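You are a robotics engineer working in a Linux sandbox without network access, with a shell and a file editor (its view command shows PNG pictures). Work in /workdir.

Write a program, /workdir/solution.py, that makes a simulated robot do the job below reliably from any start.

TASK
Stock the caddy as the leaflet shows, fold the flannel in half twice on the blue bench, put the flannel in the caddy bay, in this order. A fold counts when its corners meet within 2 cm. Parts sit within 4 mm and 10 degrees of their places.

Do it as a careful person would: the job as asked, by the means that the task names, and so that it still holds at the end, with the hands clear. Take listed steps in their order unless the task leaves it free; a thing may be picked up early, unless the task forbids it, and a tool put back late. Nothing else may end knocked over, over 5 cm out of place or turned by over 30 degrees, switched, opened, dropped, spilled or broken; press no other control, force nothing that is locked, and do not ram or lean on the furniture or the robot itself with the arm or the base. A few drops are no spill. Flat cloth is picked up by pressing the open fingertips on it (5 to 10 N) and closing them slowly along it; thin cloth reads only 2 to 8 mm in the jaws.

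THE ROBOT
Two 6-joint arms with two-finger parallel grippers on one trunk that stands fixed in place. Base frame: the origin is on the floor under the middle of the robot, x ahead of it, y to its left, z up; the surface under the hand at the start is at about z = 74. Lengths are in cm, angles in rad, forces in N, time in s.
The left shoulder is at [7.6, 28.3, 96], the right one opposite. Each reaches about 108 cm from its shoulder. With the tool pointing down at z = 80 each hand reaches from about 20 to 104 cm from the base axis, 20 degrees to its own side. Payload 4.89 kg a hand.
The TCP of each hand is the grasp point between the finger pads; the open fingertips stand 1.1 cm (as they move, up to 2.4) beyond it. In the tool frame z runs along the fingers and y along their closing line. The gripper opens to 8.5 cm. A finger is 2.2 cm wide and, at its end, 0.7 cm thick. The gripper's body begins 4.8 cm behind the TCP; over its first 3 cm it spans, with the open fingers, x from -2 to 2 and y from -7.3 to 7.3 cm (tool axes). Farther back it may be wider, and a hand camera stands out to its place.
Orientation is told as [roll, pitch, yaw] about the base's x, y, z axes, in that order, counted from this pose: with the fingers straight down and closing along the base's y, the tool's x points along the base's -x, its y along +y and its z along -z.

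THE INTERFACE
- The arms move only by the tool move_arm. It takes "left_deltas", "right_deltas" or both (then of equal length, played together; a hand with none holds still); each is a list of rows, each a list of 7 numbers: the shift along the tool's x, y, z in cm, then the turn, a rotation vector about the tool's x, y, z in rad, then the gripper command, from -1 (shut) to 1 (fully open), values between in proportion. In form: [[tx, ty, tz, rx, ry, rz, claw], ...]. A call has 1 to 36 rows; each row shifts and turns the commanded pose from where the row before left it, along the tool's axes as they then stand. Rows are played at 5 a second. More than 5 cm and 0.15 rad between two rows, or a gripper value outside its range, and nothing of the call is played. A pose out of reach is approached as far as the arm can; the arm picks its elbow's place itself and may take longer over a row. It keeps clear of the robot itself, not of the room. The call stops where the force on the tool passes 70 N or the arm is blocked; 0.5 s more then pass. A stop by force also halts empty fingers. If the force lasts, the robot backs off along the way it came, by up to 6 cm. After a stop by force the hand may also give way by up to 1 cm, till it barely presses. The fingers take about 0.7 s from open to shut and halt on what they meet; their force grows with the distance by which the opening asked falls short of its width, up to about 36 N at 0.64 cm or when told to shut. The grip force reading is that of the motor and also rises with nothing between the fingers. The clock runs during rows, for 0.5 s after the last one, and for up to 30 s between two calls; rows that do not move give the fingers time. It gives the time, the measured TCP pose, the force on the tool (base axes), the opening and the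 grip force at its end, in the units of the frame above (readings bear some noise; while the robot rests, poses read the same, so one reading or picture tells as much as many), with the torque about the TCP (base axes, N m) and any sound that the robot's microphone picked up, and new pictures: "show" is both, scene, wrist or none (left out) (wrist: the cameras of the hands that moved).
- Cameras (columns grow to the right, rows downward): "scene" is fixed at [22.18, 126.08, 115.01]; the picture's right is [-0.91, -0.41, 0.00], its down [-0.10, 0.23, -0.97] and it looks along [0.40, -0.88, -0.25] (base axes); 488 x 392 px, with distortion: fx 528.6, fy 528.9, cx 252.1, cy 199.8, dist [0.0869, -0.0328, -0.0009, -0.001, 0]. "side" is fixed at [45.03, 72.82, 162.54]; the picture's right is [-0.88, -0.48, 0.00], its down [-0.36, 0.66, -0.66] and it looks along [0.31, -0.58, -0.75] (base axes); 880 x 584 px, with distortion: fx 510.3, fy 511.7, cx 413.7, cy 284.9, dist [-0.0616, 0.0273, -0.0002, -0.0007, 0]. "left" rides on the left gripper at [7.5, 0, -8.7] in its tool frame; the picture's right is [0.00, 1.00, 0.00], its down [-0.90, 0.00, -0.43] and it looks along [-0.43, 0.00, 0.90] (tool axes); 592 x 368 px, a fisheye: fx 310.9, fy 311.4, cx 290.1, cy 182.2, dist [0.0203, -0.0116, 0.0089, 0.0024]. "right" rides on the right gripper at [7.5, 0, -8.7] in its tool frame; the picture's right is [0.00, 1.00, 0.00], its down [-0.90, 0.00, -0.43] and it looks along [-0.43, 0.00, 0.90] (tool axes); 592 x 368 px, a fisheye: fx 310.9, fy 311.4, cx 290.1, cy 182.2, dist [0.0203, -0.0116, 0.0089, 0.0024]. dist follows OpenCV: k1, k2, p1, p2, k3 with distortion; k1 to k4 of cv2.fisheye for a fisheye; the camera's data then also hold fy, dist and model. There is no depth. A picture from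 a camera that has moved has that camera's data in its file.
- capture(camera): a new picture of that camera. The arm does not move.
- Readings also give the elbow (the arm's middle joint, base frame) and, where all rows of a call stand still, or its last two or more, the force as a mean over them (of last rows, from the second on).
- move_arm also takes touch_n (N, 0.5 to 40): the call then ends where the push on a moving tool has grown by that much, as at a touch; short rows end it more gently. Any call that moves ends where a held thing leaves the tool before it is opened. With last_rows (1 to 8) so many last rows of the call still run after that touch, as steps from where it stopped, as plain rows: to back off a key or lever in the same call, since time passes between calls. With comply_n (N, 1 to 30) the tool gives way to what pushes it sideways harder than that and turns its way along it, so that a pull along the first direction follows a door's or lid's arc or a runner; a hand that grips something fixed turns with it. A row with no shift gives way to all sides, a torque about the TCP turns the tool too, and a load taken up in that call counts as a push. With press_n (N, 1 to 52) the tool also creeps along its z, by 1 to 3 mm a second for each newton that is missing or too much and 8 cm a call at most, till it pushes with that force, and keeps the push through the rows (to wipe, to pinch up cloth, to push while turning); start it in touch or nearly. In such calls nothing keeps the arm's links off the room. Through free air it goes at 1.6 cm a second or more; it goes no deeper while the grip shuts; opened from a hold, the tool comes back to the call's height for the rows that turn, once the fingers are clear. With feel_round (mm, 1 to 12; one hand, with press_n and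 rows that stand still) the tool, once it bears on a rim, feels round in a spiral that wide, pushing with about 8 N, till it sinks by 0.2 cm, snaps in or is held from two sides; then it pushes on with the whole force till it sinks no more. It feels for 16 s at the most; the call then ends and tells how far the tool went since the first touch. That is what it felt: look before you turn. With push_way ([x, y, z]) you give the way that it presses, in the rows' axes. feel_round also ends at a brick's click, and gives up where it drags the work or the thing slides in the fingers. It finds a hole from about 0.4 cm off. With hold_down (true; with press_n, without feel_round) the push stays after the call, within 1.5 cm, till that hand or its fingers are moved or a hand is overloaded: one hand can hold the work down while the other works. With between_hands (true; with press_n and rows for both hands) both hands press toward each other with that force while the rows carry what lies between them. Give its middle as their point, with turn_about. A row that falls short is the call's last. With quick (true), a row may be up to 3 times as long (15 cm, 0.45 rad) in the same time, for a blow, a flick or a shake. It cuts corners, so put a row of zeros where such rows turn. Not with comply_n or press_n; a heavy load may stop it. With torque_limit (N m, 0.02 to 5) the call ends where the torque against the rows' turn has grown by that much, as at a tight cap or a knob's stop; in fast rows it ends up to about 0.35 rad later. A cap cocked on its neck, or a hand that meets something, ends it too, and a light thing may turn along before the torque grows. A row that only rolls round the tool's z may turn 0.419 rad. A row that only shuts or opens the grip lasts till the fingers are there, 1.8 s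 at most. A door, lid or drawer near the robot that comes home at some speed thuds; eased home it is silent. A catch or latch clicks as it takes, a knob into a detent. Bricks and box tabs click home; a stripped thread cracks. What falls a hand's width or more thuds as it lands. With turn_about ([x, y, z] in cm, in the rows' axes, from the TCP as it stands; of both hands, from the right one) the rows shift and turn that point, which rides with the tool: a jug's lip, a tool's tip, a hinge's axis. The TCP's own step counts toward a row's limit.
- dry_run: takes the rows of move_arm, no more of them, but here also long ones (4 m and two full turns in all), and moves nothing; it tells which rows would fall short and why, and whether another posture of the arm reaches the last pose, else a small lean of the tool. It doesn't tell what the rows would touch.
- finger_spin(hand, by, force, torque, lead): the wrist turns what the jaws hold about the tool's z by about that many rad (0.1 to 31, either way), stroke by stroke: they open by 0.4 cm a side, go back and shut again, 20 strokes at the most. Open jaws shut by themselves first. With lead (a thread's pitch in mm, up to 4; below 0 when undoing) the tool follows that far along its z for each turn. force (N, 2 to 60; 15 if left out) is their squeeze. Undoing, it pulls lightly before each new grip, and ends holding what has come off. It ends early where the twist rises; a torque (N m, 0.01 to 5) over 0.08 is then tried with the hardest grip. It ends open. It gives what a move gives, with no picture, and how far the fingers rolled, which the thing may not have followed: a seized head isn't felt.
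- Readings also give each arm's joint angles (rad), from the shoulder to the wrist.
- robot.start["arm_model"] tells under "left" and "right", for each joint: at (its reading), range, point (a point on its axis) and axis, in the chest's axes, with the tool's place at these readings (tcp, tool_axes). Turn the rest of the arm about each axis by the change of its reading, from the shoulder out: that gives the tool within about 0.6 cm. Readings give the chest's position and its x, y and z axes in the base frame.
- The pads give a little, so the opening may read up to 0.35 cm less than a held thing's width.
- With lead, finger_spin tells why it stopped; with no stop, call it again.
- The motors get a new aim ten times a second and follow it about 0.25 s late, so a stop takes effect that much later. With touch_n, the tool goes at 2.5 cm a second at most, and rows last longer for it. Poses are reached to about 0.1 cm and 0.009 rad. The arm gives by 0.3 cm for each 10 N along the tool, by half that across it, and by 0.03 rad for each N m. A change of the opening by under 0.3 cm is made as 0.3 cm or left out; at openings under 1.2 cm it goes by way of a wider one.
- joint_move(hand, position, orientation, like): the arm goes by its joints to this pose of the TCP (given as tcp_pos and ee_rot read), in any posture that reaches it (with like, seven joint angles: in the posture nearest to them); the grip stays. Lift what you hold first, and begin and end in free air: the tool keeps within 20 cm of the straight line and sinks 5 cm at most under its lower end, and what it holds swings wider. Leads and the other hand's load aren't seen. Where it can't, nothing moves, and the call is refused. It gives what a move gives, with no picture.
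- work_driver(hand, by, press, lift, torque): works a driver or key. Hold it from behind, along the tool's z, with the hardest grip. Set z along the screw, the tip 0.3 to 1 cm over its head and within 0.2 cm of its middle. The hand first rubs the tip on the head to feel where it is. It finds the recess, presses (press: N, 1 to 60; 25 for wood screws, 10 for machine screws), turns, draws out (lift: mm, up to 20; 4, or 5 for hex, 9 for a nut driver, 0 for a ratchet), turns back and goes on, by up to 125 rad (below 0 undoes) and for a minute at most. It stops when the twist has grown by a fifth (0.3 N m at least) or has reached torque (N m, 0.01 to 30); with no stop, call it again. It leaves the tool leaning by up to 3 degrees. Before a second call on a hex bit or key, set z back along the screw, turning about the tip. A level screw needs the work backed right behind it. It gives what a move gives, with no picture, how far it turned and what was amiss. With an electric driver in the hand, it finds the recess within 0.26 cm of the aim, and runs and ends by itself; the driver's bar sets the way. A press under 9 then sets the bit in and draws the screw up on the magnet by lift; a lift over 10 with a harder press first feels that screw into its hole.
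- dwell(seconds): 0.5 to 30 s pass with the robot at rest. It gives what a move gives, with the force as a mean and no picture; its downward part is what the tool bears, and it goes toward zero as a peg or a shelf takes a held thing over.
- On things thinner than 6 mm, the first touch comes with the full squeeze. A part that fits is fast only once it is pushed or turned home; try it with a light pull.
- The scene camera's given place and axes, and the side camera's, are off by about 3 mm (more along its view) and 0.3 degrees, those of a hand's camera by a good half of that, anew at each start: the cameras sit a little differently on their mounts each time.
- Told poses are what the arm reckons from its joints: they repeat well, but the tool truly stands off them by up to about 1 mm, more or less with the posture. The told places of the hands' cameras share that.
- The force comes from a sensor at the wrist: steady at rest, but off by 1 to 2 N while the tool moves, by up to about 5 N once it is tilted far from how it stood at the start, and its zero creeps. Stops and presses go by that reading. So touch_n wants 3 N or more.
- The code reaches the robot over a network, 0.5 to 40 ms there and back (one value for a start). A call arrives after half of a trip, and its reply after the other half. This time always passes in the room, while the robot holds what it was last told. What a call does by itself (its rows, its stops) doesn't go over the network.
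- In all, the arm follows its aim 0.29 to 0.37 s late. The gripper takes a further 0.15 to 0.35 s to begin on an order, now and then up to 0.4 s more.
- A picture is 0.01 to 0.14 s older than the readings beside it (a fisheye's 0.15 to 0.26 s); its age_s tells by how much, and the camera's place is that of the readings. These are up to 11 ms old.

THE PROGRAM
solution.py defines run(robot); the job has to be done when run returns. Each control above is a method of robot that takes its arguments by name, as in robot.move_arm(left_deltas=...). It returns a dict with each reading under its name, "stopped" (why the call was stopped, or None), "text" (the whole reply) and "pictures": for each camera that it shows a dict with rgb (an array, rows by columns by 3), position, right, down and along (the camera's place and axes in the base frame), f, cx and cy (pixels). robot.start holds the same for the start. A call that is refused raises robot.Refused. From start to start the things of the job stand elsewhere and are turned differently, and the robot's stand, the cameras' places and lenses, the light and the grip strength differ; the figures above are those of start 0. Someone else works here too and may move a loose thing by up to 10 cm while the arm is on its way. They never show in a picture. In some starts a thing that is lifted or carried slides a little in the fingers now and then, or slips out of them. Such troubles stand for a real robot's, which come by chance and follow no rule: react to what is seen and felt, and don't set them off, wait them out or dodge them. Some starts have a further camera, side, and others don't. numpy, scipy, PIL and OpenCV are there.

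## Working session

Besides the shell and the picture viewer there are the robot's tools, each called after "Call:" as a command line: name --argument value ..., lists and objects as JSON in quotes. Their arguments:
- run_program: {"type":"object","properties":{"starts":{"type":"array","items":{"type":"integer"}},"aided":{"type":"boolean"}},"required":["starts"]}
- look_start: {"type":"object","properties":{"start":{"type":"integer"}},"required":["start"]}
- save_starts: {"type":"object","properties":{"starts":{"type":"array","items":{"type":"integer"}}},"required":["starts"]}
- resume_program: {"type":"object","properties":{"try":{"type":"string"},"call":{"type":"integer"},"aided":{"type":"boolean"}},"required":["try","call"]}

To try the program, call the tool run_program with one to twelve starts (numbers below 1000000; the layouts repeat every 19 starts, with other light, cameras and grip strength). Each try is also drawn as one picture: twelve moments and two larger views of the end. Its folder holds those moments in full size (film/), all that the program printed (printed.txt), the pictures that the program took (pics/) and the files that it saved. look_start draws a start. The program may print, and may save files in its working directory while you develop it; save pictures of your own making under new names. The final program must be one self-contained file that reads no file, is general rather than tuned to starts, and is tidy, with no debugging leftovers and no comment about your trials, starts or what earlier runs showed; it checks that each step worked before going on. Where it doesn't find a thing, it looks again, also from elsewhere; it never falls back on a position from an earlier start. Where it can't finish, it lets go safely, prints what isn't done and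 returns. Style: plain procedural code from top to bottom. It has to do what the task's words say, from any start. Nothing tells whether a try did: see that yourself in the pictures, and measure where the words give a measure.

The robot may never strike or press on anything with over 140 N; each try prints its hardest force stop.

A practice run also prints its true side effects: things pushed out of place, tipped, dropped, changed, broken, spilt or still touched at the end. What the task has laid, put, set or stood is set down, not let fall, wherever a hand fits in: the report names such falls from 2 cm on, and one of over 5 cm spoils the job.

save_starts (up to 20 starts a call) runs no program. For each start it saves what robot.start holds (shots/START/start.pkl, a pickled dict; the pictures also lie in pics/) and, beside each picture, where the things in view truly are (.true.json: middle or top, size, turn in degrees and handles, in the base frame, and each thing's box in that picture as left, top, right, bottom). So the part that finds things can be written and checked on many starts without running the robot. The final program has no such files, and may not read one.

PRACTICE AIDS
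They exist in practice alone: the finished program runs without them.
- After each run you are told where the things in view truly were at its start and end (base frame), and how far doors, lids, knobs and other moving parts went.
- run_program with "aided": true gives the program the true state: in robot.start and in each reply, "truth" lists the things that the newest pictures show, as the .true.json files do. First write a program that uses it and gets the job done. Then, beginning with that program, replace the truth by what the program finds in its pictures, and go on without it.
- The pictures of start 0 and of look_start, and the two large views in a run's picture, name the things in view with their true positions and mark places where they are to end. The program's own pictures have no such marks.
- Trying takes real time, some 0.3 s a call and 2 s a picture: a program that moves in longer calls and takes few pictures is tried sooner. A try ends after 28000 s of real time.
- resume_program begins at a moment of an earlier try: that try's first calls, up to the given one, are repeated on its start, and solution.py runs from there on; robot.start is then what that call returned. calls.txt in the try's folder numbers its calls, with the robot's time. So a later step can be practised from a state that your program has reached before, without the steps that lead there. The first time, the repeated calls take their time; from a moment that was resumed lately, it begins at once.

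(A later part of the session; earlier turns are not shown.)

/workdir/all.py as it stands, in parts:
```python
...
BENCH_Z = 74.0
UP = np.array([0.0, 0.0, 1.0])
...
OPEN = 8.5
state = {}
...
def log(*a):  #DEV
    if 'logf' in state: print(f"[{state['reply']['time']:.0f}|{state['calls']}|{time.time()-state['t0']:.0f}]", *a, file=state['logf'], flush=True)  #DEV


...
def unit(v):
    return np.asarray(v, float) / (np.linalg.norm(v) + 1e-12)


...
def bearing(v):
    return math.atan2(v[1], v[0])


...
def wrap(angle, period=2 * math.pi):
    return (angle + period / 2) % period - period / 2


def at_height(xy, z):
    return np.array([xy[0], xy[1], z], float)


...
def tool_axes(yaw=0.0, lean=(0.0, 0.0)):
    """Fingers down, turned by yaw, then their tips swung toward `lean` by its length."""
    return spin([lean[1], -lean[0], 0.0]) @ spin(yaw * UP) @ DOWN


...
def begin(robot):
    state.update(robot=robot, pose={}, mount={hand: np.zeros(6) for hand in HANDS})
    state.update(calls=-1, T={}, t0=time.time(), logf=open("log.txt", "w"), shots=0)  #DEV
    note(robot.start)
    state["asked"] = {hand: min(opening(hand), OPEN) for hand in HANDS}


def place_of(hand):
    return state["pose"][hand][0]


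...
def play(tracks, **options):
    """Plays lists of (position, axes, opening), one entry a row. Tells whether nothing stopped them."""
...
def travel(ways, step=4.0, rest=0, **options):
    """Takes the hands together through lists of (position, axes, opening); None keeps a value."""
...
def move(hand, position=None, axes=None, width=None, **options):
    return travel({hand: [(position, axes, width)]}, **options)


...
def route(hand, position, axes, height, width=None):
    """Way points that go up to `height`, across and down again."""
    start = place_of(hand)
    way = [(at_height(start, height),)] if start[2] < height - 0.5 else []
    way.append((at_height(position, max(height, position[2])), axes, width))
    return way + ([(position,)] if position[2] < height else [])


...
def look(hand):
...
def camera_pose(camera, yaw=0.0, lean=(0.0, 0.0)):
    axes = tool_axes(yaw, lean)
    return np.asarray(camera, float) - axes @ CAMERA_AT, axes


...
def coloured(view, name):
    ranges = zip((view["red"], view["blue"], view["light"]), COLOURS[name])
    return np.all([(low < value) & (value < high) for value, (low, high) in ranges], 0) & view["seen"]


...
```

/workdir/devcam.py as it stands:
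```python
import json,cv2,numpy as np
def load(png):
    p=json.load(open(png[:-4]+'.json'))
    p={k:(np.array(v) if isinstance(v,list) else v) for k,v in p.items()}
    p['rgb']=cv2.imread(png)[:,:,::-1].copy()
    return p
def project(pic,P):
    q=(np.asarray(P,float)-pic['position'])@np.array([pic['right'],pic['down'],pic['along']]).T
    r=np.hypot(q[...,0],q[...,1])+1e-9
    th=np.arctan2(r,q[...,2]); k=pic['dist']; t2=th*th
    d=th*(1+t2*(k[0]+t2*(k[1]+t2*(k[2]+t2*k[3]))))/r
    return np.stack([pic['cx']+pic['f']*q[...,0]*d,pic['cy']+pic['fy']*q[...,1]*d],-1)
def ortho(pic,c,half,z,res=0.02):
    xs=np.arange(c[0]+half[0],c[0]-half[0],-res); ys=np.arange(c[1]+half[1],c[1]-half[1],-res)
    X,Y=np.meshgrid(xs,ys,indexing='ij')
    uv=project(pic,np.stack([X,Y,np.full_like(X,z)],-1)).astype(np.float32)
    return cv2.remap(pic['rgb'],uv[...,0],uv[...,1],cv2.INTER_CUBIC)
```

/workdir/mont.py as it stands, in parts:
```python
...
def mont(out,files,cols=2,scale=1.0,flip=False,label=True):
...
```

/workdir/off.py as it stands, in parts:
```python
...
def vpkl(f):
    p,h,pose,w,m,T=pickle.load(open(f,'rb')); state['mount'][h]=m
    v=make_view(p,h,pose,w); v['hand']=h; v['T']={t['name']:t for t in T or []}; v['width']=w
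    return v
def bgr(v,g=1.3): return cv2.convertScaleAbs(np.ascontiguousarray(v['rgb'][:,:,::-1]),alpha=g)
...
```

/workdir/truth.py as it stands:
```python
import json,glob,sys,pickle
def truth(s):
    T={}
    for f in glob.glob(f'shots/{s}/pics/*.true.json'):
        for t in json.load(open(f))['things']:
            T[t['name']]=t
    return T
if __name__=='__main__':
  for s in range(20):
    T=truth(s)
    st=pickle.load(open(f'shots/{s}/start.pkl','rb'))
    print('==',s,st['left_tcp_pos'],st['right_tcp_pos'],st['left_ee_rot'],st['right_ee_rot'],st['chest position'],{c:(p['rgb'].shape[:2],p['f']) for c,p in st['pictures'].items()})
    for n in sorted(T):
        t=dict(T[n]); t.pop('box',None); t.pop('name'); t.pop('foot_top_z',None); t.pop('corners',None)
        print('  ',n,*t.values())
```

```bash
cd /workdir; cat src/d_stock.py dev/m1.py build.py off.py mont.py; ls runs; ls runs/005_start0 | head -30
```

```text
# ---------------------------------------------------------------- looking round

def survey():
    """Pictures of the whole bench from both hands. Keeps the maps of its top and of its bare part."""
    views = []
    for x, y, z in ((56.0, 27.0, 126.0), (72.0, 21.0, 120.0)):
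        travel({hand: route(hand, *camera_pose([x, y * SIDE[hand], z]), BENCH_Z + 16, OPEN) for hand in HANDS}, step=4.8, rest=1)
        views += [look(hand) for hand in HANDS]
    state["bare"] = bare_bench(views)
    state["top"] = filled_hull(largest(state["bare"]))
    if state["top"].sum() * CELL ** 2 < 2000:
        raise Trouble("the blue bench is not in sight")
    return views


def view_from_above(hand, xy, distance, yaw=None):
    """A picture with the fingers pointing at this place on the bench from that far."""
    away = outward(hand, xy)
    for lean in (0.0, 0.15, 0.3, 0.45, 0.6, 0.75):
        axes = tool_axes(bearing(away) if yaw is None else yaw, lean * away)
        position = at_height(xy, BENCH_Z) - distance * axes[:, 2]
        if spare_reach(hand, position, axes) > 1:
            travel({hand: route(hand, position, axes, min(position[2], BENCH_Z + 16), OPEN)}, step=4.8, rest=1)
            return look(hand)
    raise Trouble("a place on the bench is out of reach")


def nearer_hand(xy):
    """The right hand where it reaches well, since it serves the caddy; else the hand that is nearer."""
    spare = {hand: spare_reach(hand, at_height(xy, BENCH_Z + 14), tool_axes()) for hand in HANDS}
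    return "right" if spare["right"] > min(2.0, spare["left"]) else "left"


def measure_caddy(views):
    """Finds the caddy, and calibrates the right camera on its pockets by turning the hand above them."""
    caddy = spot_caddy(views)
    if caddy is None:
        raise Trouble("the caddy is not in sight")
    park("left")
    close = []
    for turn, lean, height in ((-1.3, 0.0, 9.0), (0.0, 0.0, 19.0), (0.0, 0.0, 9.0), (1.55, 0.0, 9.0)):
        yaw = wrap(caddy[2] + turn, 2 * math.pi)
        position = from_caddy(caddy, (-11.5, 0.0)) + at_height(2.5 * heading(yaw), height)
        if spare_reach("right", position, tool_axes(yaw)) > 0:
            travel({"right": route("right", position, tool_axes(yaw), position[2], OPEN)}, step=4.8, rest=3)
            close.append(look("right"))
    caddy = fit_caddy(close, caddy, POCKETS, spans=(1.0, 0.6))[0]
    caddy, mount, agreeing = fit_caddy(close, caddy, POCKETS, calibrate=True)
    log("caddy", caddy, mount * [1, 1, 1, 57, 57, 57], agreeing, state["T"].get("caddy bay"))  #DEV
    if agreeing < 60:
        raise Trouble("the caddy's pockets are not clear in the pictures")
    state["caddy"], state["mount"]["right"] = caddy, mount


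def caddy_map(margin):
    local = (MAP_XY - state["caddy"][:2]) @ np.array([heading(state["caddy"][2]), across(heading(state["caddy"][2]))]).T
    return (np.abs(local) < CADDY_SIZE / 2 + margin).all(-1)


def spot_parts(views, names):
    """Notes where the pictures show these parts on the bench."""
    allowed = cv2.dilate(state["top"].astype(np.uint8), disc(8)) > 0
    for name in names:
        found = [part for part in (spot_part(view, name, allowed & ~caddy_map(0.0)) for view in views) if part]
        state["spotted"][name] = [part["middle"][:2] for part in sorted(found, key=lambda part: -part["match"])]
        log("spotted", name, [(p["middle"], round(p["match"], 2)) for p in found])  #DEV


def find_part(name):
    """Looks closely at the part where it was last seen, else seeks it anew. Gives the hand, the part and the picture."""
    allowed = (cv2.dilate(state["top"].astype(np.uint8), disc(8)) > 0) & ~caddy_map(0.0)
    for _ in range(3):
        while state["spotted"][name]:
            xy = state["spotted"][name].pop(0)
            hand = nearer_hand(xy)
            park(OTHER[hand])
            view = view_from_above(hand, xy, 16.0)
            part = spot_part(view, name, allowed)
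            log("close", name, part and (part["middle"], round(part["match"], 2), part["rest"][2]))  #DEV
            if part and part["match"] > 0.4:
                state["spotted"][name] = [part["middle"][:2]]
                if np.linalg.norm(part["middle"][:2] - xy) < 3:
                    return hand, part, view
        spot_parts(survey(), [name])
    raise Trouble(f"the {name} is not in sight")


# ---------------------------------------------------------------- handling the parts

# How far below the top the fingertips take an upright part, and the widths that the jaws meet along its x and y.
GRIPS = {"jar": (2.0, 4.4, 4.4), "brush": (1.1, None, 2.3), "eraser": (1.2, 4.8, 2.0),
         "white dauber": (2.0, 2.4, 2.4), "red dauber": (2.0, 2.4, 2.4)}
CARRY = 8.0


def clearance(view, part, points):
    """The least room round these points, from what the picture shows besides the part and the bench."""
    key = ("room", part["name"])
    if key not in view:
        pixels = np.stack(np.mgrid[:view["rgb"].shape[0], :view["rgb"].shape[1]][::-1], -1)
        beyond = map_value(depth_inside(state["top"]), on_level(view, pixels, BENCH_Z)) < 0.7
        free = view["bench"] | beyond | ~view["seen"] | hull_mask(view, clouds_of(part["name"], part["middle"], part["axes"]), 5)
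        free = cv2.morphologyEx(free.astype(np.uint8), cv2.MORPH_CLOSE, disc(2)) > 0
        view[key] = ndimage.distance_transform_edt(free) - ndimage.distance_transform_edt(~free)
    room = sample(view[key], project(view, points), 50.0)
    return (room * np.linalg.norm(points - view["position"], axis=1) / view["focal"][0]).min()


def upright_grips(part):
    """Ways to take an upright part from above, as (yaw of the tool, width, fit for the caddy)."""
    _, lengthwise, crosswise = GRIPS[part["name"]]
    if part["name"] in ROUND:
        return [(yaw, crosswise, True) for yaw in np.radians(np.arange(-120, 121, 15))]
    grips = [(wrap(part["yaw"] + turn), crosswise, lengthwise is None) for turn in (0, math.pi)]
    return grips + [(wrap(part["yaw"] + turn), lengthwise, True) for turn in (-math.pi / 2, math.pi / 2) if lengthwise]


def grip_pose(part, axes, width, depth):
    top = part["middle"] + UP * half_height(part["name"], part["axes"])
    return top - UP * depth - axes[:, 2] * tip_length(width)


def choose_grip(hand, part, view):
    """The grip with the most room for the fingers, as (yaw, lean, width, spare opening, fit for the caddy)."""
    best = (-math.inf, None)
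    for yaw, width, final in upright_grips(part):
        along = heading(yaw) * np.sign(heading(yaw) @ outward(hand, part["middle"]))
        for lean, spare in ((lean, spare) for lean in (0.0, 0.15, 0.3, 0.45) for spare in (2.0, 1.2)):
            axes = tool_axes(yaw, lean * along)
            position = grip_pose(part, axes, width, GRIPS[part["name"]][0])
            if min(spare_reach(hand, position + UP * rise, axes) for rise in (0, CARRY)) < 0.3:
                continue
            half = (width + spare) / 2
            fingers = box_points((-1.1, 0, 1.1), (-half - 0.9, -half, half, half + 0.9), (2.3, 1.0))
            room = min(clearance(view, part, position + fingers @ axes.T), 0.5)
            handy = final and hand == "right" and lean == 0
            score = 3 * room + 1.2 * handy + 0.2 * spare - 3 * lean - 0.15 * abs(yaw - 0.2) + 0.5 * (final and not handy) * (width < 3)
            if score > best[0]:
                best = (score, (yaw, lean * along, width, spare, handy))
    log("grip", best)  #DEV
    if best[1] is None:
        raise Trouble(f"the {part['name']} is out of reach")
    return best[1]


def pick_part(hand, part, grip):
    """Takes the part and lifts it. Gives how it sits in the hand."""
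    name, (yaw, lean, width, spare, _) = part["name"], grip
    depth = GRIPS[name][0]
    axes = tool_axes(yaw, lean)
    above = grip_pose(part, axes, width, depth) + UP * (depth + 3.5)
    travel({hand: route(hand, above, axes, BENCH_Z + 12, OPEN)}, rest=2)
    seen = fit_resting(look(hand), name, part["rest"], part["middle"][:2], part["yaw"], rounds=3)
    log("pregrasp", name, seen["middle"], round(seen["yaw"], 3), round(seen["match"], 2), "first", part["middle"], round(part["yaw"], 3))  #DEV
    if seen["match"] < 0.35 or np.linalg.norm(seen["middle"] - part["middle"]) > 1.0:
        raise Trouble(f"the {name} is not where it was")
    if name not in ROUND:
        axes = tool_axes(yaw + seen["yaw"] - part["yaw"], lean)
    position = grip_pose(seen, axes, width, depth)
    move(hand, position + UP * (depth + 1.0), axes, width + spare, rest=1)
    if not move(hand, position, axes, step=0.5, touch_n=6.0):
        move(hand, above)
        raise Trouble(f"the fingers met something beside the {name}")
    settle(hand, position, axes)
    position, axes = state["pose"][hand]
    play({hand: [(position, axes, opened) for opened in (width + spare / 2, width + 0.1, width - 0.4, 0.0, 0.0)]})
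    offset = axes.T @ (seen["middle"] - position) * [1, 0, 1]
    tilt = math.atan2(-axes[2, 0], -axes[2, 2])
    held = {"name": name, "width": opening(hand), "middle": offset, "lean": tilt,
            "turn": round(wrap(seen["yaw"] - yaw) / (math.pi / 2)) * math.pi / 2}
    if abs(opening(hand) - width + 0.1) > 0.5:
        move(hand, width=width + spare)
        move(hand, above)
        raise Trouble(f"the grip on the {name} failed")
    look(hand)  #DEV
    move(hand, position + UP * CARRY, step=2.5, rest=1)
    log("held", held)  #DEV
    look(hand)  #DEV
    return held


def carrying_pose(held, foot, yaw):
    """The tool's pose that stands the held part upright on the point `foot`."""
    axes = spin(yaw * UP) @ spin([0, held["lean"], 0]) @ DOWN
    return foot + UP * half_height(held["name"], UPRIGHT) - axes @ held["middle"], axes


def check_held(hand, held):
    if abs(opening(hand) - held["width"]) > 0.5:
        raise Trouble(f"the {held['name']} slipped out of the fingers")


def let_go(hand, held, spare):
    position, axes = state["pose"][hand]
    play({hand: [(position, axes, held["width"] + share * spare) for share in (0.5, 1.0, 1.0)]})
    move(hand, position + UP * 3.5, step=1.2)


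def free_spot():
    """A bare place on the bench that both hands reach."""
    room = np.minimum(depth_inside(state["bare"] & state["top"] & ~caddy_map(1.0)), 10.0)
    far = np.max([np.linalg.norm(MAP_XY - shoulder(hand)[:2], axis=-1) for hand in HANDS], 0)
    score = room - 0.05 * far - 5 * np.maximum(far - 87, 0)
    return MAP_XY[np.unravel_index(score.argmax(), score.shape)]


def set_down(hand, held, xy):
    """Stands the held part on the bench, turned as the caddy wants it."""
    yaw = wrap(state["caddy"][2] + math.pi / 2 - held["turn"] - yaw_and_lean(axes_of(hand))[0], math.pi) + yaw_and_lean(axes_of(hand))[0]
    yaw = 0.0 if held["name"] in ROUND else wrap(yaw, math.pi) if abs(yaw) > 2.0 else yaw
    position, axes = carrying_pose(held, at_height(xy, BENCH_Z), yaw)
    state["spotted"][held["name"]] = [xy]
    travel({hand: [(position + UP * CARRY, axes), (position + UP * 1.2,)]}, step=3.0, rest=1)
    check_held(hand, held)
    look(hand)  #DEV
    move(hand, position - UP * 0.5, axes, step=0.25, touch_n=3.0)
    log("set down at", place_of(hand) - position)  #DEV
    let_go(hand, held, 2.0)


def insert(held, empty):
    """Sets the held part into its pocket."""
    name, caddy = held["name"], state["caddy"]
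    turn = 0.0 if name in ROUND else wrap(math.pi / 2 - held["turn"] - 0.1, math.pi) + 0.1
    if abs(turn) > 1 and yaw_and_lean(axes_of("right"))[0] < caddy[2]:
        turn = -abs(turn)
    position, axes = carrying_pose(held, from_caddy(caddy, POCKETS[name][0]), caddy[2] + turn)
    watch = position + at_height(4.5 * heading(caddy[2] + turn), 5.5)
    travel({"right": [(at_height(watch, max(watch[2], place_of("right")[2])), axes), (watch,)]}, step=3.0, rest=3)
    check_held("right", held)
    view = look("right")
    view["seen"] &= ~hull_mask(view, clouds_of(name, place_of("right") + axes @ held["middle"], spin((caddy[2] + turn + held["turn"]) * UP)), 12)
    caddy, _, agreeing = fit_caddy([view], caddy, empty)
    log("caddy again", caddy - state["caddy"], agreeing)  #DEV
    if agreeing < 15:
        raise Trouble("the caddy is not where it was")
    position, axes = carrying_pose(held, from_caddy(caddy, POCKETS[name][0]), caddy[2] + turn)
    travel({"right": [(position + UP * 5.5, axes), (position + UP * 0.6,)]}, step=2.0, rest=1)
    look("right")  #DEV
    offsets = [np.zeros(2)] + [radius * heading(angle) for radius, count in ((0.16, 6), (0.32, 12))
                               for angle in np.linspace(0, 2 * math.pi, count, endpoint=False)]
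    for offset in offsets:
        aim = position + at_height(offset, 0.0)
        move("right", aim + UP * 0.4, axes, step=0.5)
        settle("right", aim + UP * 0.4, axes)
        move("right", aim - UP * 2.4, axes, step=0.2, touch_n=4.0)
        sunk = position[2] - place_of("right")[2]
        log("insert", name, offset, "sunk", round(sunk, 2))  #DEV
        check_held("right", held)
        if sunk > 1.0:
            let_go("right", held, 0.9)
            look("right")  #DEV
            return
    raise Trouble(f"the {name} does not go into its pocket")


def stock(name, empty):
    for _ in range(6):
        try:
            hand, part, view = find_part(name)
            grip = choose_grip(hand, part, view)
            held = pick_part(hand, part, grip)
            if not grip[-1]:
                set_down(hand, held, free_spot())
                continue
            insert(held, empty)
            return
        except Trouble as trouble:
            log("TROUBLE", trouble)  #DEV
            print(trouble)
            look(hand); state["robot"].capture(camera="scene")  #DEV
            move(hand, at_height(place_of(hand), BENCH_Z + 16))
    raise Trouble(f"the {name} is not in the caddy")


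def stock_caddy():
    views = survey()
    measure_caddy(views)
    state["spotted"] = {}
    spot_parts(views, PARTS)
    names = list(PARTS)
    for index, name in enumerate(names):
        stock(name, names[index:])


def run(robot):
    begin(robot)
    try:
        stock_caddy()
    except Trouble as t:
        print('END', t)
    view_from_above('right', from_caddy(state['caddy'], (-9, 0))[:2], 18, 0.0)
    park('right')
import sys,glob
def build(extra=None,final=False):
    t=''.join(open(f).read() for f in sorted(glob.glob('/workdir/src/*.py')))
    if extra: t+='\n\n'+open(extra).read()
    if final: t=''.join(l for l in t.splitlines(True) if '#DEV' not in l)
    return t
if __name__=='__main__':
    a=sys.argv[1] if len(sys.argv)>1 else None
    t=build(None if a in(None,'final') else a,a=='final'); compile(t,'solution.py','exec'); open('/workdir/solution.py','w').write(t)
import sys,glob,json,pickle; sys.path.insert(0,'/workdir')
import build as _b
exec(compile(_b.build(),'/workdir/all.py','exec')); open('/workdir/all.py','w').write(_b.build())
from devcam import load
from truth import truth
from mont import mont
state.update(mount={h:np.zeros(6) for h in HANDS},pose={})
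CAMAX=np.array([[0,1,0],[-0.9024,0,-0.4309],[-0.4309,0,0.9024]]).T
def vpng(f,width=8.5):
    p=load(f); h='left' if 'left' in f.split('/')[-1] else 'right'
    A=np.array([p['right'],p['down'],p['along']]).T@CAMAX.T
    return make_view(p,h,(p['position']-A@CAMERA_AT,A),width)
def vpkl(f):
    p,h,pose,w,m,T=pickle.load(open(f,'rb')); state['mount'][h]=m
    v=make_view(p,h,pose,w); v['hand']=h; v['T']={t['name']:t for t in T or []}; v['width']=w
    return v
def bgr(v,g=1.3): return cv2.convertScaleAbs(np.ascontiguousarray(v['rgb'][:,:,::-1]),alpha=g)
def outline(im,m,c):
    cv2.drawContours(im,cv2.findContours(m.astype(np.uint8),cv2.RETR_LIST,cv2.CHAIN_APPROX_NONE)[0],-1,c,1)
import cv2,numpy as np,sys
def mont(out,files,cols=2,scale=1.0,flip=False,label=True):
    ims=[]
    for f in files:
        im=cv2.imread(f) if isinstance(f,str) else f
        if flip: im=im[::-1,::-1]
        im=cv2.resize(im,None,fx=scale,fy=scale,interpolation=cv2.INTER_CUBIC if scale>1 else cv2.INTER_AREA)
        if label and isinstance(f,str): cv2.putText(im,'/'.join(f.split('/')[-3:]).replace('pics/',''),(4,14),0,0.45,(0,255,255),1)
        ims.append(im)
    h=max(i.shape[0] for i in ims); w=max(i.shape[1] for i in ims)
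    ims=[cv2.copyMakeBorder(i,0,h-i.shape[0],0,w-i.shape[1],0) for i in ims]
    while len(ims)%cols: ims.append(np.zeros_like(ims[0]))
    cv2.imwrite(out,np.vstack([np.hstack(ims[i:i+cols]) for i in range(0,len(ims),cols)]))
if __name__=='__main__':
    mont(sys.argv[1],sys.argv[5:],int(sys.argv[2]),float(sys.argv[3]),int(sys.argv[4]))
002_start0
003_start0
003_start1
003_start10
003_start11
003_start2
003_start3
003_start4
003_start5
003_start6
003_start7
003_start8
003_start9
004_start5
005_start0
005_start1
005_start5
005_start7
calls.txt
film
film.png
log.txt
pics
printed.txt
solution.py
v0002.pkl
v0003.pkl
v0005.pkl
v0006.pkl
v0009.pkl
v0011.pkl
v0013.pkl
v0015.pkl
v0018.pkl
v0020.pkl
v0028.pkl
v0030.pkl
v0032.pkl
v0038.pkl
v0040.pkl
v0044.pkl
v0046.pkl
v0048.pkl
v0050.pkl
v0059.pkl
v0062.pkl
v0064.pkl
v0069.pkl
```

```bash
cd /workdir; for s in 0 1 5 7; do echo == $s; grep -v "   mv\|   look\|spotted\|pregrasp\|close\|held\|grip " runs/005_start$s/log.txt | cut -c1-150; done; cat runs/005_start0/printed.txt | head; tail -3 runs/005_start0/calls.txt; cat dev/lib1.py | sed -n 1,200p | grep -n "def pinch" -A22
```

```text
== 0
[19|15|25] caddy [ 82.56 -43.09   0.    76.3 ] [-0.   -0.2  -0.06 -0.13 -0.06 -0.02] 175.5 {'name': 'caddy bay', 'top': [86.2, -43.2, 74.5], 'size': [
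[50|33|57] set down at [-0.02 -0.02  0.02]
[72|48|83] caddy again [0.05 0.04 0.   0.  ] 194.0
[82|56|94] insert jar [0. 0.] sunk 1.79
[108|74|126] set down at [0.   0.05 0.04]
[136|92|150] caddy again [ 0.01  0.01 -0.    0.  ] 58.0
[142|96|155] insert brush [0. 0.] sunk 1.74
[169|115|176] caddy again [ 0.02 -0.   -0.    0.  ] 88.0
[179|123|184] insert eraser [0. 0.] sunk 1.73
[207|142|207] caddy again [ 0.   -0.04  0.    0.  ] 50.0
[217|150|214] insert white dauber [0. 0.] sunk 1.9
[246|171|238] set down at [0.02 0.05 0.  ]
[274|190|259] caddy again [-1.08  1.04  0.12  0.  ] 25.0
[280|194|265] insert red dauber [0. 0.] sunk 1.93
== 1
[19|15|29] caddy [ 77.34 -38.24  -0.    76.3 ] [-0.06 -0.12 -0.31  0.    0.09  0.02] 175.75 {'name': 'caddy bay', 'top': [81.2, -38.2, 74.5], 'size': 
[51|33|62] set down at [-0.05  0.06  0.01]
[77|51|85] TROUBLE the jar slipped out of the fingers
[94|66|111] caddy again [ 0.03  0.04 -0.    0.  ] 194.0
[104|74|124] insert jar [0. 0.] sunk 1.89
[132|94|150] set down at [ 0.01  0.07 -0.01]
[155|109|169] caddy again [-0.02  0.01 -0.    0.  ] 54.0
[164|117|175] insert brush [0. 0.] sunk 0.11
[170|121|180] insert brush [0.16 0.  ] sunk 1.8
[200|142|203] set down at [-0.   -0.01  0.1 ]
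[225|159|223] caddy again [ 0.01 -0.02 -0.    0.  ] 88.0
[235|167|233] insert eraser [0. 0.] sunk 1.77
[263|186|255] caddy again [-0.01 -0.04 -0.    0.  ] 50.0
[274|194|272] insert white dauber [0. 0.] sunk 1.89
[300|213|312] caddy again [ 0.02 -0.02 -0.    0.  ] 25.0
[310|221|328] insert red dauber [0. 0.] sunk 1.92
== 5
[20|15|27] caddy [ 72.32 -33.14  -0.    76.3 ] [ 0.19  0.16  0.11 -0.17  0.06  0.01] 175.5 {'name': 'caddy bay', 'top': [76.2, -33.2, 74.5], 'size': [
[52|31|72] set down at [0.07 0.04 0.05]
[77|49|108] caddy again [ 0.01  0.04 -0.    0.  ] 194.0
[88|57|124] insert jar [0. 0.] sunk 1.79
[110|73|149] caddy again [0.02 0.02 0.   0.  ] 75.0
[120|81|157] insert brush [0. 0.] sunk 1.78
[147|98|178] set down at [-0.01  0.06  0.01]
[171|116|197] caddy again [0. 0. 0. 0.] 88.0
[182|124|205] insert eraser [0. 0.] sunk 1.76
[208|143|229] caddy again [ 0.   -0.01  0.    0.  ] 50.0
[216|149|235] insert white dauber [0. 0.] sunk 1.92
[244|170|258] set down at [-0.   -0.01  0.05]
[266|185|286] caddy again [ 1.91 -2.86 -0.27  0.  ] 25.0
[275|192|298] insert red dauber [0. 0.] sunk 1.88
== 7
[19|15|29] caddy [ 82.33 -43.23  -0.    76.3 ] [-0.19  0.06 -0.16 -0.07  0.21  0.02] 175.0 {'name': 'caddy bay', 'top': [86.2, -43.2, 74.5], 'size': [
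[50|33|60] set down at [ 0.04 -0.02  0.01]
[72|48|82] caddy again [ 0.    0.04 -0.    0.  ] 194.0
[82|56|93] insert jar [0. 0.] sunk 1.76
[110|77|125] set down at [ 0.01 -0.03  0.08]
[137|96|149] caddy again [-0.   -0.04 -0.    0.  ] 56.0
[143|102|154] insert brush [0. 0.] sunk 0.12
[149|106|158] insert brush [0.16 0.  ] sunk 1.77
[187|127|218] set down at [ 0.07 -0.01  0.25]
[222|146|326] caddy again [ 0.01 -0.03  0.    0.  ] 72.0
[228|151|356] insert eraser [0. 0.] sunk 0.3
[235|157|384] insert eraser [0.16 0.  ] sunk 0.3
[242|163|415] insert eraser [0.08 0.14] sunk 0.3
[245|166|434] insert eraser [-0.08  0.14] sunk 0.25
[252|172|466] insert eraser [-0.16  0.  ] sunk 0.17
[257|176|490] insert eraser [-0.08 -0.14] sunk 0.18
[263|182|516] insert eraser [ 0.08 -0.14] sunk 0.27
[270|188|534] insert eraser [0.32 0.  ] sunk 0.3
[277|194|552] insert eraser [0.28 0.16] sunk 0.3
[283|200|569] insert eraser [0.16 0.28] sunk 0.25
[290|206|588] insert eraser [0.   0.32] sunk 0.24
[297|212|610] insert eraser [-0.16  0.28] sunk 0.21
[303|218|633] insert eraser [-0.28  0.16] sunk 0.16
[310|224|656] insert eraser [-0.32  0.  ] sunk 0.15
[317|230|679] insert eraser [-0.28 -0.16] sunk 0.1
[323|236|698] insert eraser [-0.16 -0.28] sunk 0.13
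[330|242|718] insert eraser [-0.   -0.32] sunk 0.21
[337|248|741] insert eraser [ 0.16 -0.28] sunk 0.27
[343|254|762] insert eraser [ 0.28 -0.16] sunk 0.27
[343|254|762] TROUBLE the eraser does not go into its pocket
[364|272|795] TROUBLE the fingers met something beside the eraser
[376|281|809] TROUBLE the fingers met something beside the eraser
[388|290|822] TROUBLE the fingers met something beside the eraser
[400|299|835] TROUBLE the fingers met something beside the eraser
198 285.4 s move_arm
199 285.4 s capture
200 287.2 s move_arm
84:def pinch(hand, xy, R, width=4.0, press=7, z=74.0, n=8):
85-    tip = np.array([xy[0], xy[1], z])
86-    p = tip - R[:, 2] * 2.3
87-    move(hand, p + [0, 0, 8], R, claw(width))
88-    move(hand, p + [0, 0, 1.0], R, step=2.5)
89-    move(hand, p + [0, 0, -1.0], R, step=0.4, touch_n=4)
90-    p, R = S[hand]
91-    play({hand: [(p, R, g) for g in np.linspace(claw(width), -1, n)] + [(p, R, -1.0)] * 3}, press_n=press)
92-
93-def ctruth(tag=''):
94-    f = S['T'].get('flannel')
95-    log(tag, 'FLANNEL', f)
```

View /workdir/runs/005_start7/film.png

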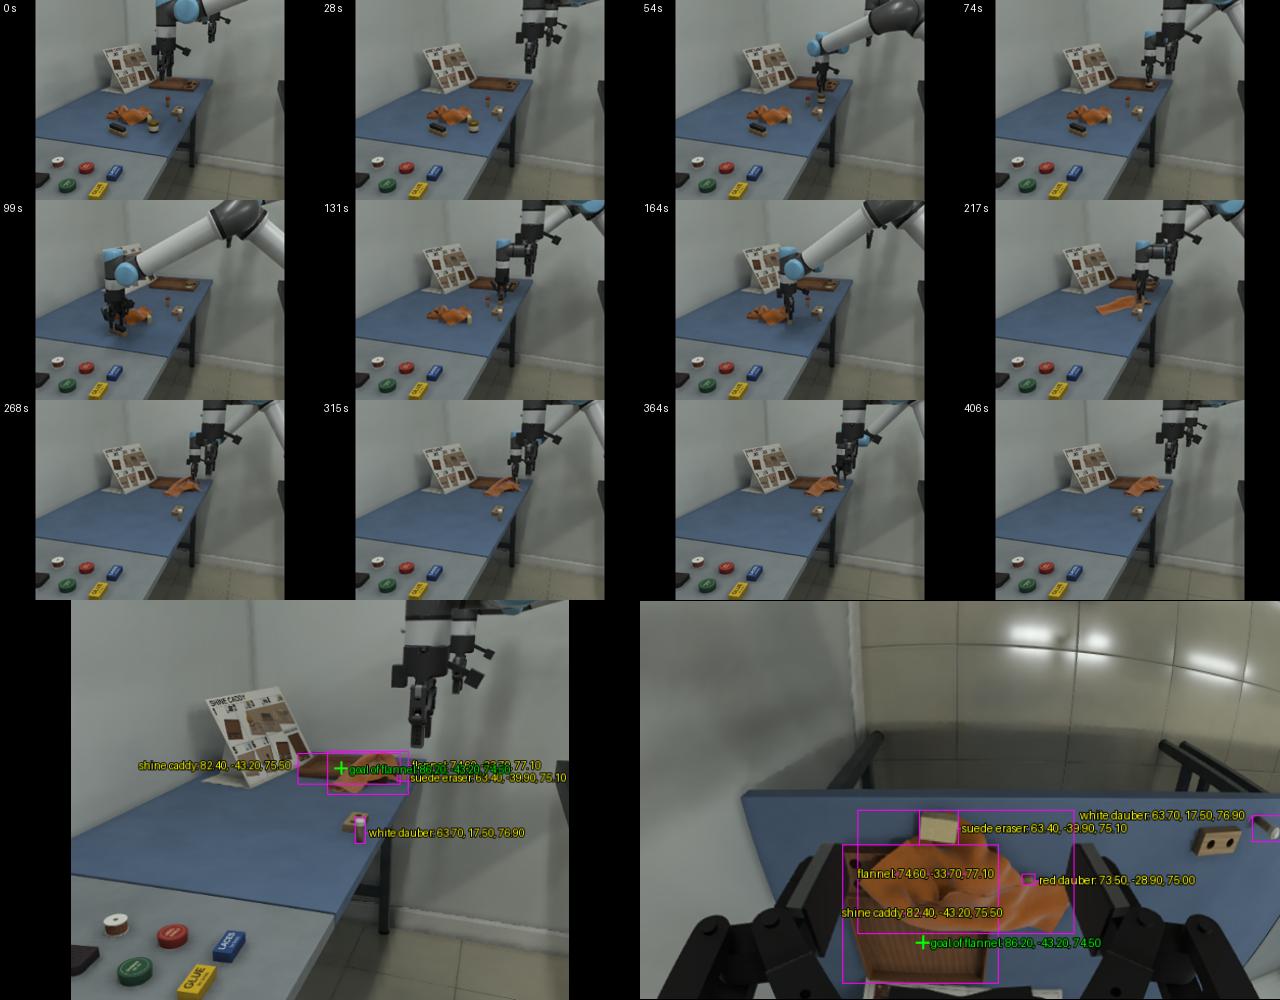

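```bash
cd /workdir; cat > t4.py <<'E'
from off import *
ims=[]
for s in (0,1,5,7):
    best=None
    for f in sorted(glob.glob(f'runs/005_start{s}/v*.pkl'))[:45]:
        v=vpkl(f); m=coloured(v,'flannel')
        if best is None or m.sum()>best[0]: best=(m.sum(),f,v)
    print(best[:2], best[2]['T'].get('flannel'))
    ims.append(bgr(best[2],1.4))
mont('v/a.png',ims,2,1.3)
E
python3 t4.py
```

```text
(np.int64(16210), 'runs/005_start0/v0062.pkl') {'name': 'flannel', 'centre': [91.1, 15.1, 75.8], 'corners': [[95.9, 4.3, 76.1], [97.4, 22.6, 74.4], [80.1, 21.1, 74.1], [84.2, 7.2, 74.1]], 'top_z': 79.9, 'own_corners': [[97.4, 22.6, 74.4], [95.0, 13.3, 74.1], [95.9, 4.3, 76.1], [80.1, 21.1, 74.1]], 'lies_open': 0.28}
(np.int64(13804), 'runs/005_start1/v0127.pkl') {'name': 'flannel', 'centre': [87.3, 19.4, 76.3], 'corners': [[92.4, 9.9, 77.1], [94.9, 27.5, 76.5], [80.1, 23.9, 74.1], [79.4, 12.5, 74.1]], 'top_z': 80.6, 'own_corners': [[94.9, 27.5, 76.5], [90.5, 17.7, 74.1], [92.4, 9.9, 77.1], [80.1, 23.9, 74.1]], 'lies_open': 0.26}
(np.int64(12785), 'runs/005_start5/v0028.pkl') {'name': 'flannel', 'centre': [83.3, 26.8, 76.0], 'corners': [[90.0, 32.5, 78.1], [77.1, 33.1, 75.1], [73.8, 22.4, 74.1], [89.1, 18.3, 76.2]], 'top_z': 79.9, 'own_corners': [[90.0, 32.5, 78.1], [88.4, 26.2, 74.1], [89.1, 18.3, 76.2], [75.2, 30.9, 74.1]], 'lies_open': 0.26}
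(np.int64(32284), 'runs/005_start7/v0146.pkl') {'name': 'flannel', 'centre': [76.3, -31.5, 78.1], 'corners': [[83.7, -17.9, 76.3], [73.8, -16.8, 74.1], [63.8, -37.5, 74.1], [74.9, -46.7, 86.5]], 'top_z': 86.8, 'own_corners': [[73.8, -16.8, 74.1], [78.3, -17.6, 74.1], [63.8, -37.5, 74.1], [73.3, -40.7, 81.4]], 'lies_open': 0.35}
```

View /workdir/v/a.png

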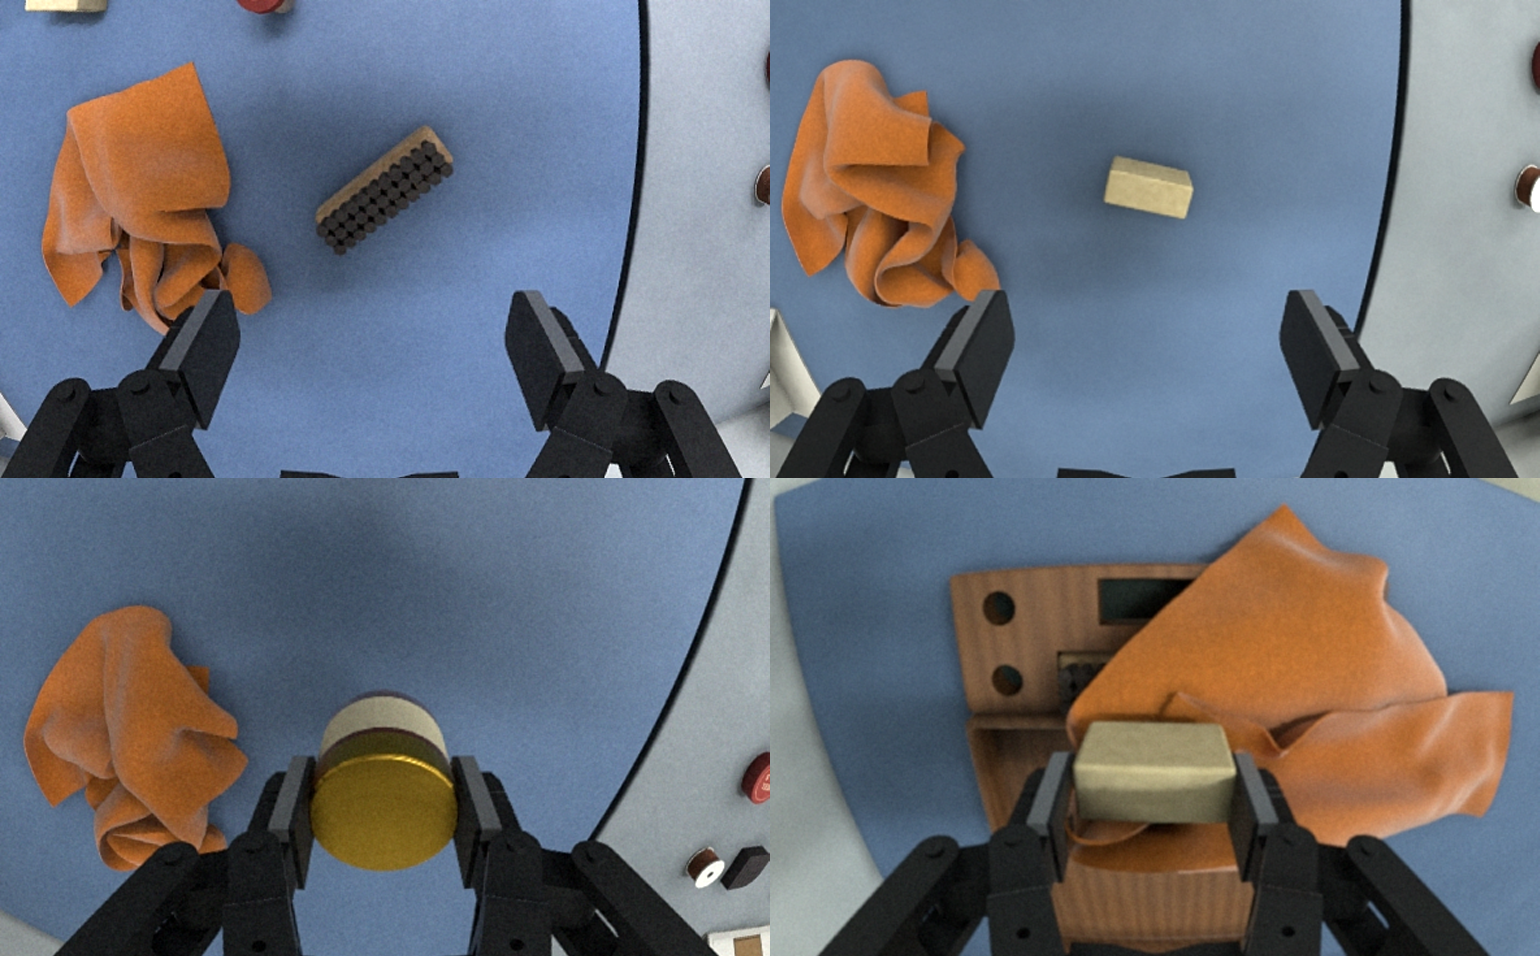

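```bash
cd /workdir; cat > dev/c1.py <<'E'
def ft(tag, cam="side"):
    try: r = state["robot"].capture(camera=cam)
    except Exception: r = state["robot"].capture(camera="scene")
    state["calls"] += 1
    if r.get("truth"): state["T"].update({t["name"]: t for t in r["truth"]})
    f = state["T"].get("flannel")
    c = np.array(f["own_corners"])
    log("FT", tag, c.tolist(), "open", f["lies_open"], "top", f["top_z"], "sides", np.linalg.norm(c - np.roll(c, 1, 0), axis=1))
    return c

def pinch(hand, xy, axes, width=4.0, press=7.0, n=8):
    p = at_height(xy, BENCH_Z) - axes[:, 2] * 2.3
    travel({hand: route(hand, p + UP * 1.5, axes, BENCH_Z + 14, width)}, step=4.0)
    move(hand, p - UP * 1.0, axes, step=0.4, touch_n=4.0)
    p, axes = state["pose"][hand]
    play({hand: [(p, axes, w) for w in np.linspace(width, 0, n)] + [(p, axes, 0.0)] * 2}, press_n=press)

def run(robot):
    begin(robot)
    c = ft("start")
    k = np.argmin(c[:, 0])
    mid = np.array(state["T"]["flannel"]["centre"])
    d = unit((mid - c[k])[:2])
    yaw = wrap(bearing(d) + math.pi / 2, math.pi)
    pinch("left", c[k][:2] + 2.0 * d, tool_axes(yaw))
    look("left"); ft("pinched")
    move("left", place_of("left") + UP * 6, step=1.5, rest=2)
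    look("left"); ft("lift 6")
    move("left", np.array([88.0, 20.0, 125.0]), tool_axes(), step=2.5, rest=8)
    look("left"); ft("hang"); ft("hang", "scene")
    move("left", np.array([85.0, 0.0, 122.0]), tool_axes(), step=2.5, rest=2)
    travel({"left": [(np.array([85.0, 10.0, 104.0]),), (np.array([85.0, 25.0, 84.0]),), (np.array([85.0, 45.0, 77.5]),)]}, step=2.0, rest=2)
    ft("dragged")
    move("left", width=4.0, rest=2)
    move("left", place_of("left") + UP * 10)
    move("left", *camera_pose([72, 25, 120]), OPEN, rest=1)
    look("left"); ft("laid")
E
python3 build.py dev/c1.py
```

```text
(no output)
```

Call:
resume_program --try "005_start0" --call 200 --aided true

```text
start 0: the program ran to its end; ended at 315 s after 21 calls; force stops 0; side effects: none; picture: runs/006_start0/film.png
truly, at the start (base frame, cm): cream jar middle [77.6, 42.9, 76.3], turned -107.0 degrees; welt brush middle [89.7, 31.7, 75.9], turned -58.0 degrees; suede eraser middle [73.2, 13.4, 75.7], turned 69.0 degrees; white dauber middle [62.6, 19.9, 76.9], turned -127.0 degrees; red dauber middle [77.7, 27.4, 76.9], turned 180.0 degrees; flannel middle [91.1, 15.1, 75.8], its own corners [[97.4, 22.6, 74.4], [95.0, 13.3, 74.1], [95.9, 4.3, 76.1], [80.1, 21.1, 74.1]], 28% lying open; blue bench top [94.7, -9.7, 74.0], turned -90.0 degrees; caddy bay top [86.2, -43.2, 74.5], turned -90.0 degrees; dauber block middle [67.2, 7.3, 75.0], turned -90.0 degrees; shine caddy middle [82.4, -43.2, 75.5], turned -90.0 degrees
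truly, at the end (base frame, cm): cream jar middle [70.9, -35.3, 76.8], turned -137.0 degrees; welt brush middle [72.9, -44.5, 76.4], turned -90.0 degrees; suede eraser middle [68.9, -44.3, 76.2], turned 90.0 degrees; white dauber middle [69.0, -51.7, 77.3], turned -142.0 degrees; red dauber middle [72.9, -51.7, 77.3], turned 156.0 degrees; flannel middle [86.5, 26.7, 75.3], its own corners [[84.6, 29.2, 74.1], [91.9, 13.8, 74.1], [84.9, 19.3, 78.2], [84.6, 46.0, 74.6]], 40% lying open; blue bench top [94.7, -9.7, 74.0], turned -90.0 degrees; caddy bay top [86.2, -43.2, 74.5], turned -90.0 degrees; dauber block middle [67.2, 7.3, 75.0], turned -90.0 degrees; shine caddy middle [82.4, -43.2, 75.5], turned -90.0 degrees
truly, parts that move: spares box inner wall turns from 90 (shut) to 0 (open) degrees: -0 at the start, -0 to -0 on the way, -0 at the end
```

```bash
cd /workdir; d=$(ls -d runs/* | tail -1); echo $d; ls $d/pics; cut -c1-260 $d/log.txt
```

```text
runs/006_start0
235_side.json
235_side.png
240_left.json
240_left.png
241_side.json
241_side.png
243_left.json
243_left.png
244_side.json
244_side.png
246_left.json
246_left.png
247_side.json
247_side.png
248_scene.json
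248_scene.png
251_side.json
251_side.png
255_left.json
255_left.png
256_side.json
256_side.png
[287|1|1] FT start [[97.4, 22.6, 74.4], [95.0, 13.3, 74.1], [95.9, 4.3, 76.1], [80.1, 21.1, 74.1]] open 0.28 top 79.9 sides [17.37  9.61  9.26 23.15]
[291|2|6]    mv left [81.85 20.02 77.9 ] err [-0.01 -0.12  0.1 ] 0.005 ypl [1.07 0.   0.  ] F [0.0, 0.1, -0.7] w 4.0 0.1   
[292|3|13]    mv left [81.9  20.17 76.37] err [0.04 0.03 1.07] 0.005 ypl [1.07 0.   0.  ] F [-0.4, 0.1, 0.5] w 4.0 0.0 stopped in row 6 (left hand): the force on the tool changed by as much as was asked; the commanded pose now li {'touch_n': 4.0} 
[296|4|26]    mv left [82.   20.12 76.53] err [ 0.1  -0.05  0.16] 0.006 ypl [1.07 0.   0.  ] F [0.6, -1.1, 6.7] w 0.2 36.0  {'press_n': 7.0} 
[296|5|27]    look left
[296|6|29] FT pinched [[97.4, 22.6, 74.4], [95.0, 13.3, 74.1], [95.9, 4.3, 76.1], [81.9, 19.9, 74.1]] open 0.29 top 79.6 sides [15.74  9.61  9.26 21.06]
[298|7|36]    mv left [81.86 20.17 82.13] err [-0.14  0.05 -0.4 ] 0.006 ypl [ 1.08 -0.    0.  ] F [0.1, -1.0, -0.5] w 0.17 36.1   
[298|8|37]    look left
[298|9|38] FT lift 6 [[97.4, 22.6, 74.4], [95.0, 13.3, 74.1], [95.5, 4.1, 76.6], [81.7, 20.0, 79.7]] open 0.28 top 80.6 sides [16.77  9.61  9.55 21.28]
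[301|10|51]    mv left [ 85.9   20.19 110.93] err [ -2.1    0.19 -14.07] 0.351 ypl [ 0.35  0.   -0.01] F [-0.4, -0.4, -0.3] w 0.2 35.7   
[301|11|52]    look left
[301|12|53] FT hang [[86.9, 28.3, 79.9], [92.3, 13.7, 74.1], [79.1, 13.7, 82.5], [85.7, 20.2, 108.5]] open 0.16 top 109.5 sides [29.75 16.61 15.65 27.6 ]
[301|13|54] FT hang [[86.4, 28.2, 79.9], [92.3, 13.7, 74.1], [78.7, 14.0, 82.5], [85.7, 20.1, 108.5]] open 0.16 top 109.5 sides [29.73 16.69 15.99 27.61]
[302|14|56]    mv left [ 85.8   19.67 111.16] err [  0.8   19.67 -10.84] 0.344 ypl [ 0.34  0.01 -0.01] F [-0.6, -0.2, -0.7] w 0.2 35.9   
[310|15|82]    mv left [85.01 45.16 77.5 ] err [0.01 0.16 0.  ] 0.003 ypl [ 0.34  0.   -0.01] F [-0.1, -0.9, -0.5] w 0.2 36.1   
[310|16|83] FT dragged [[84.6, 29.2, 74.1], [91.9, 13.8, 74.1], [84.9, 19.3, 78.2], [84.8, 45.1, 75.1]] open 0.39 top 78.6 sides [15.93 17.04  9.8  25.99]
[311|17|87]    mv left [85.01 45.15 77.5 ] err [ 0.   -0.01  0.  ] 0.000 ypl [ 0.34  0.   -0.01] F [0.1, -0.7, -0.7] w 4.0 0.0   
[313|18|88]    mv left [84.96 45.15 87.53] err [-0.05  0.    0.03] 0.000 ypl [ 0.34  0.   -0.01] F [-0.1, -0.2, -1.1] w 4.0 0.0   
[315|19|90]    mv left [ 79.4   24.95 111.3 ] err [-0.1  -0.05  0.  ] 0.005 ypl [0. 0. 0.] F [-0.4, -0.2, -0.2] w 8.51 0.1   
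[315|20|91]    look left
[315|21|92] FT laid [[84.6, 29.2, 74.1], [91.9, 13.8, 74.1], [84.9, 19.3, 78.2], [84.6, 46.0, 74.6]] open 0.4 top 78.5 sides [16.81 17.04  9.8  26.94]
```

```bash
cd /workdir; p=runs/006_start0/pics; python3 - <<'E'
import cv2
from mont import mont
p='runs/006_start0/pics/'
c=lambda n: cv2.imread(p+n+'.png')
s=lambda n: cv2.resize(c(n)[120:400,130:580],(592,368))
mont('v/a.png',[c('240_left'),c('243_left'),c('246_left'),s('247_side'),s('251_side'),c('255_left')],3,0.85)
E
```

```text
(no output)
```

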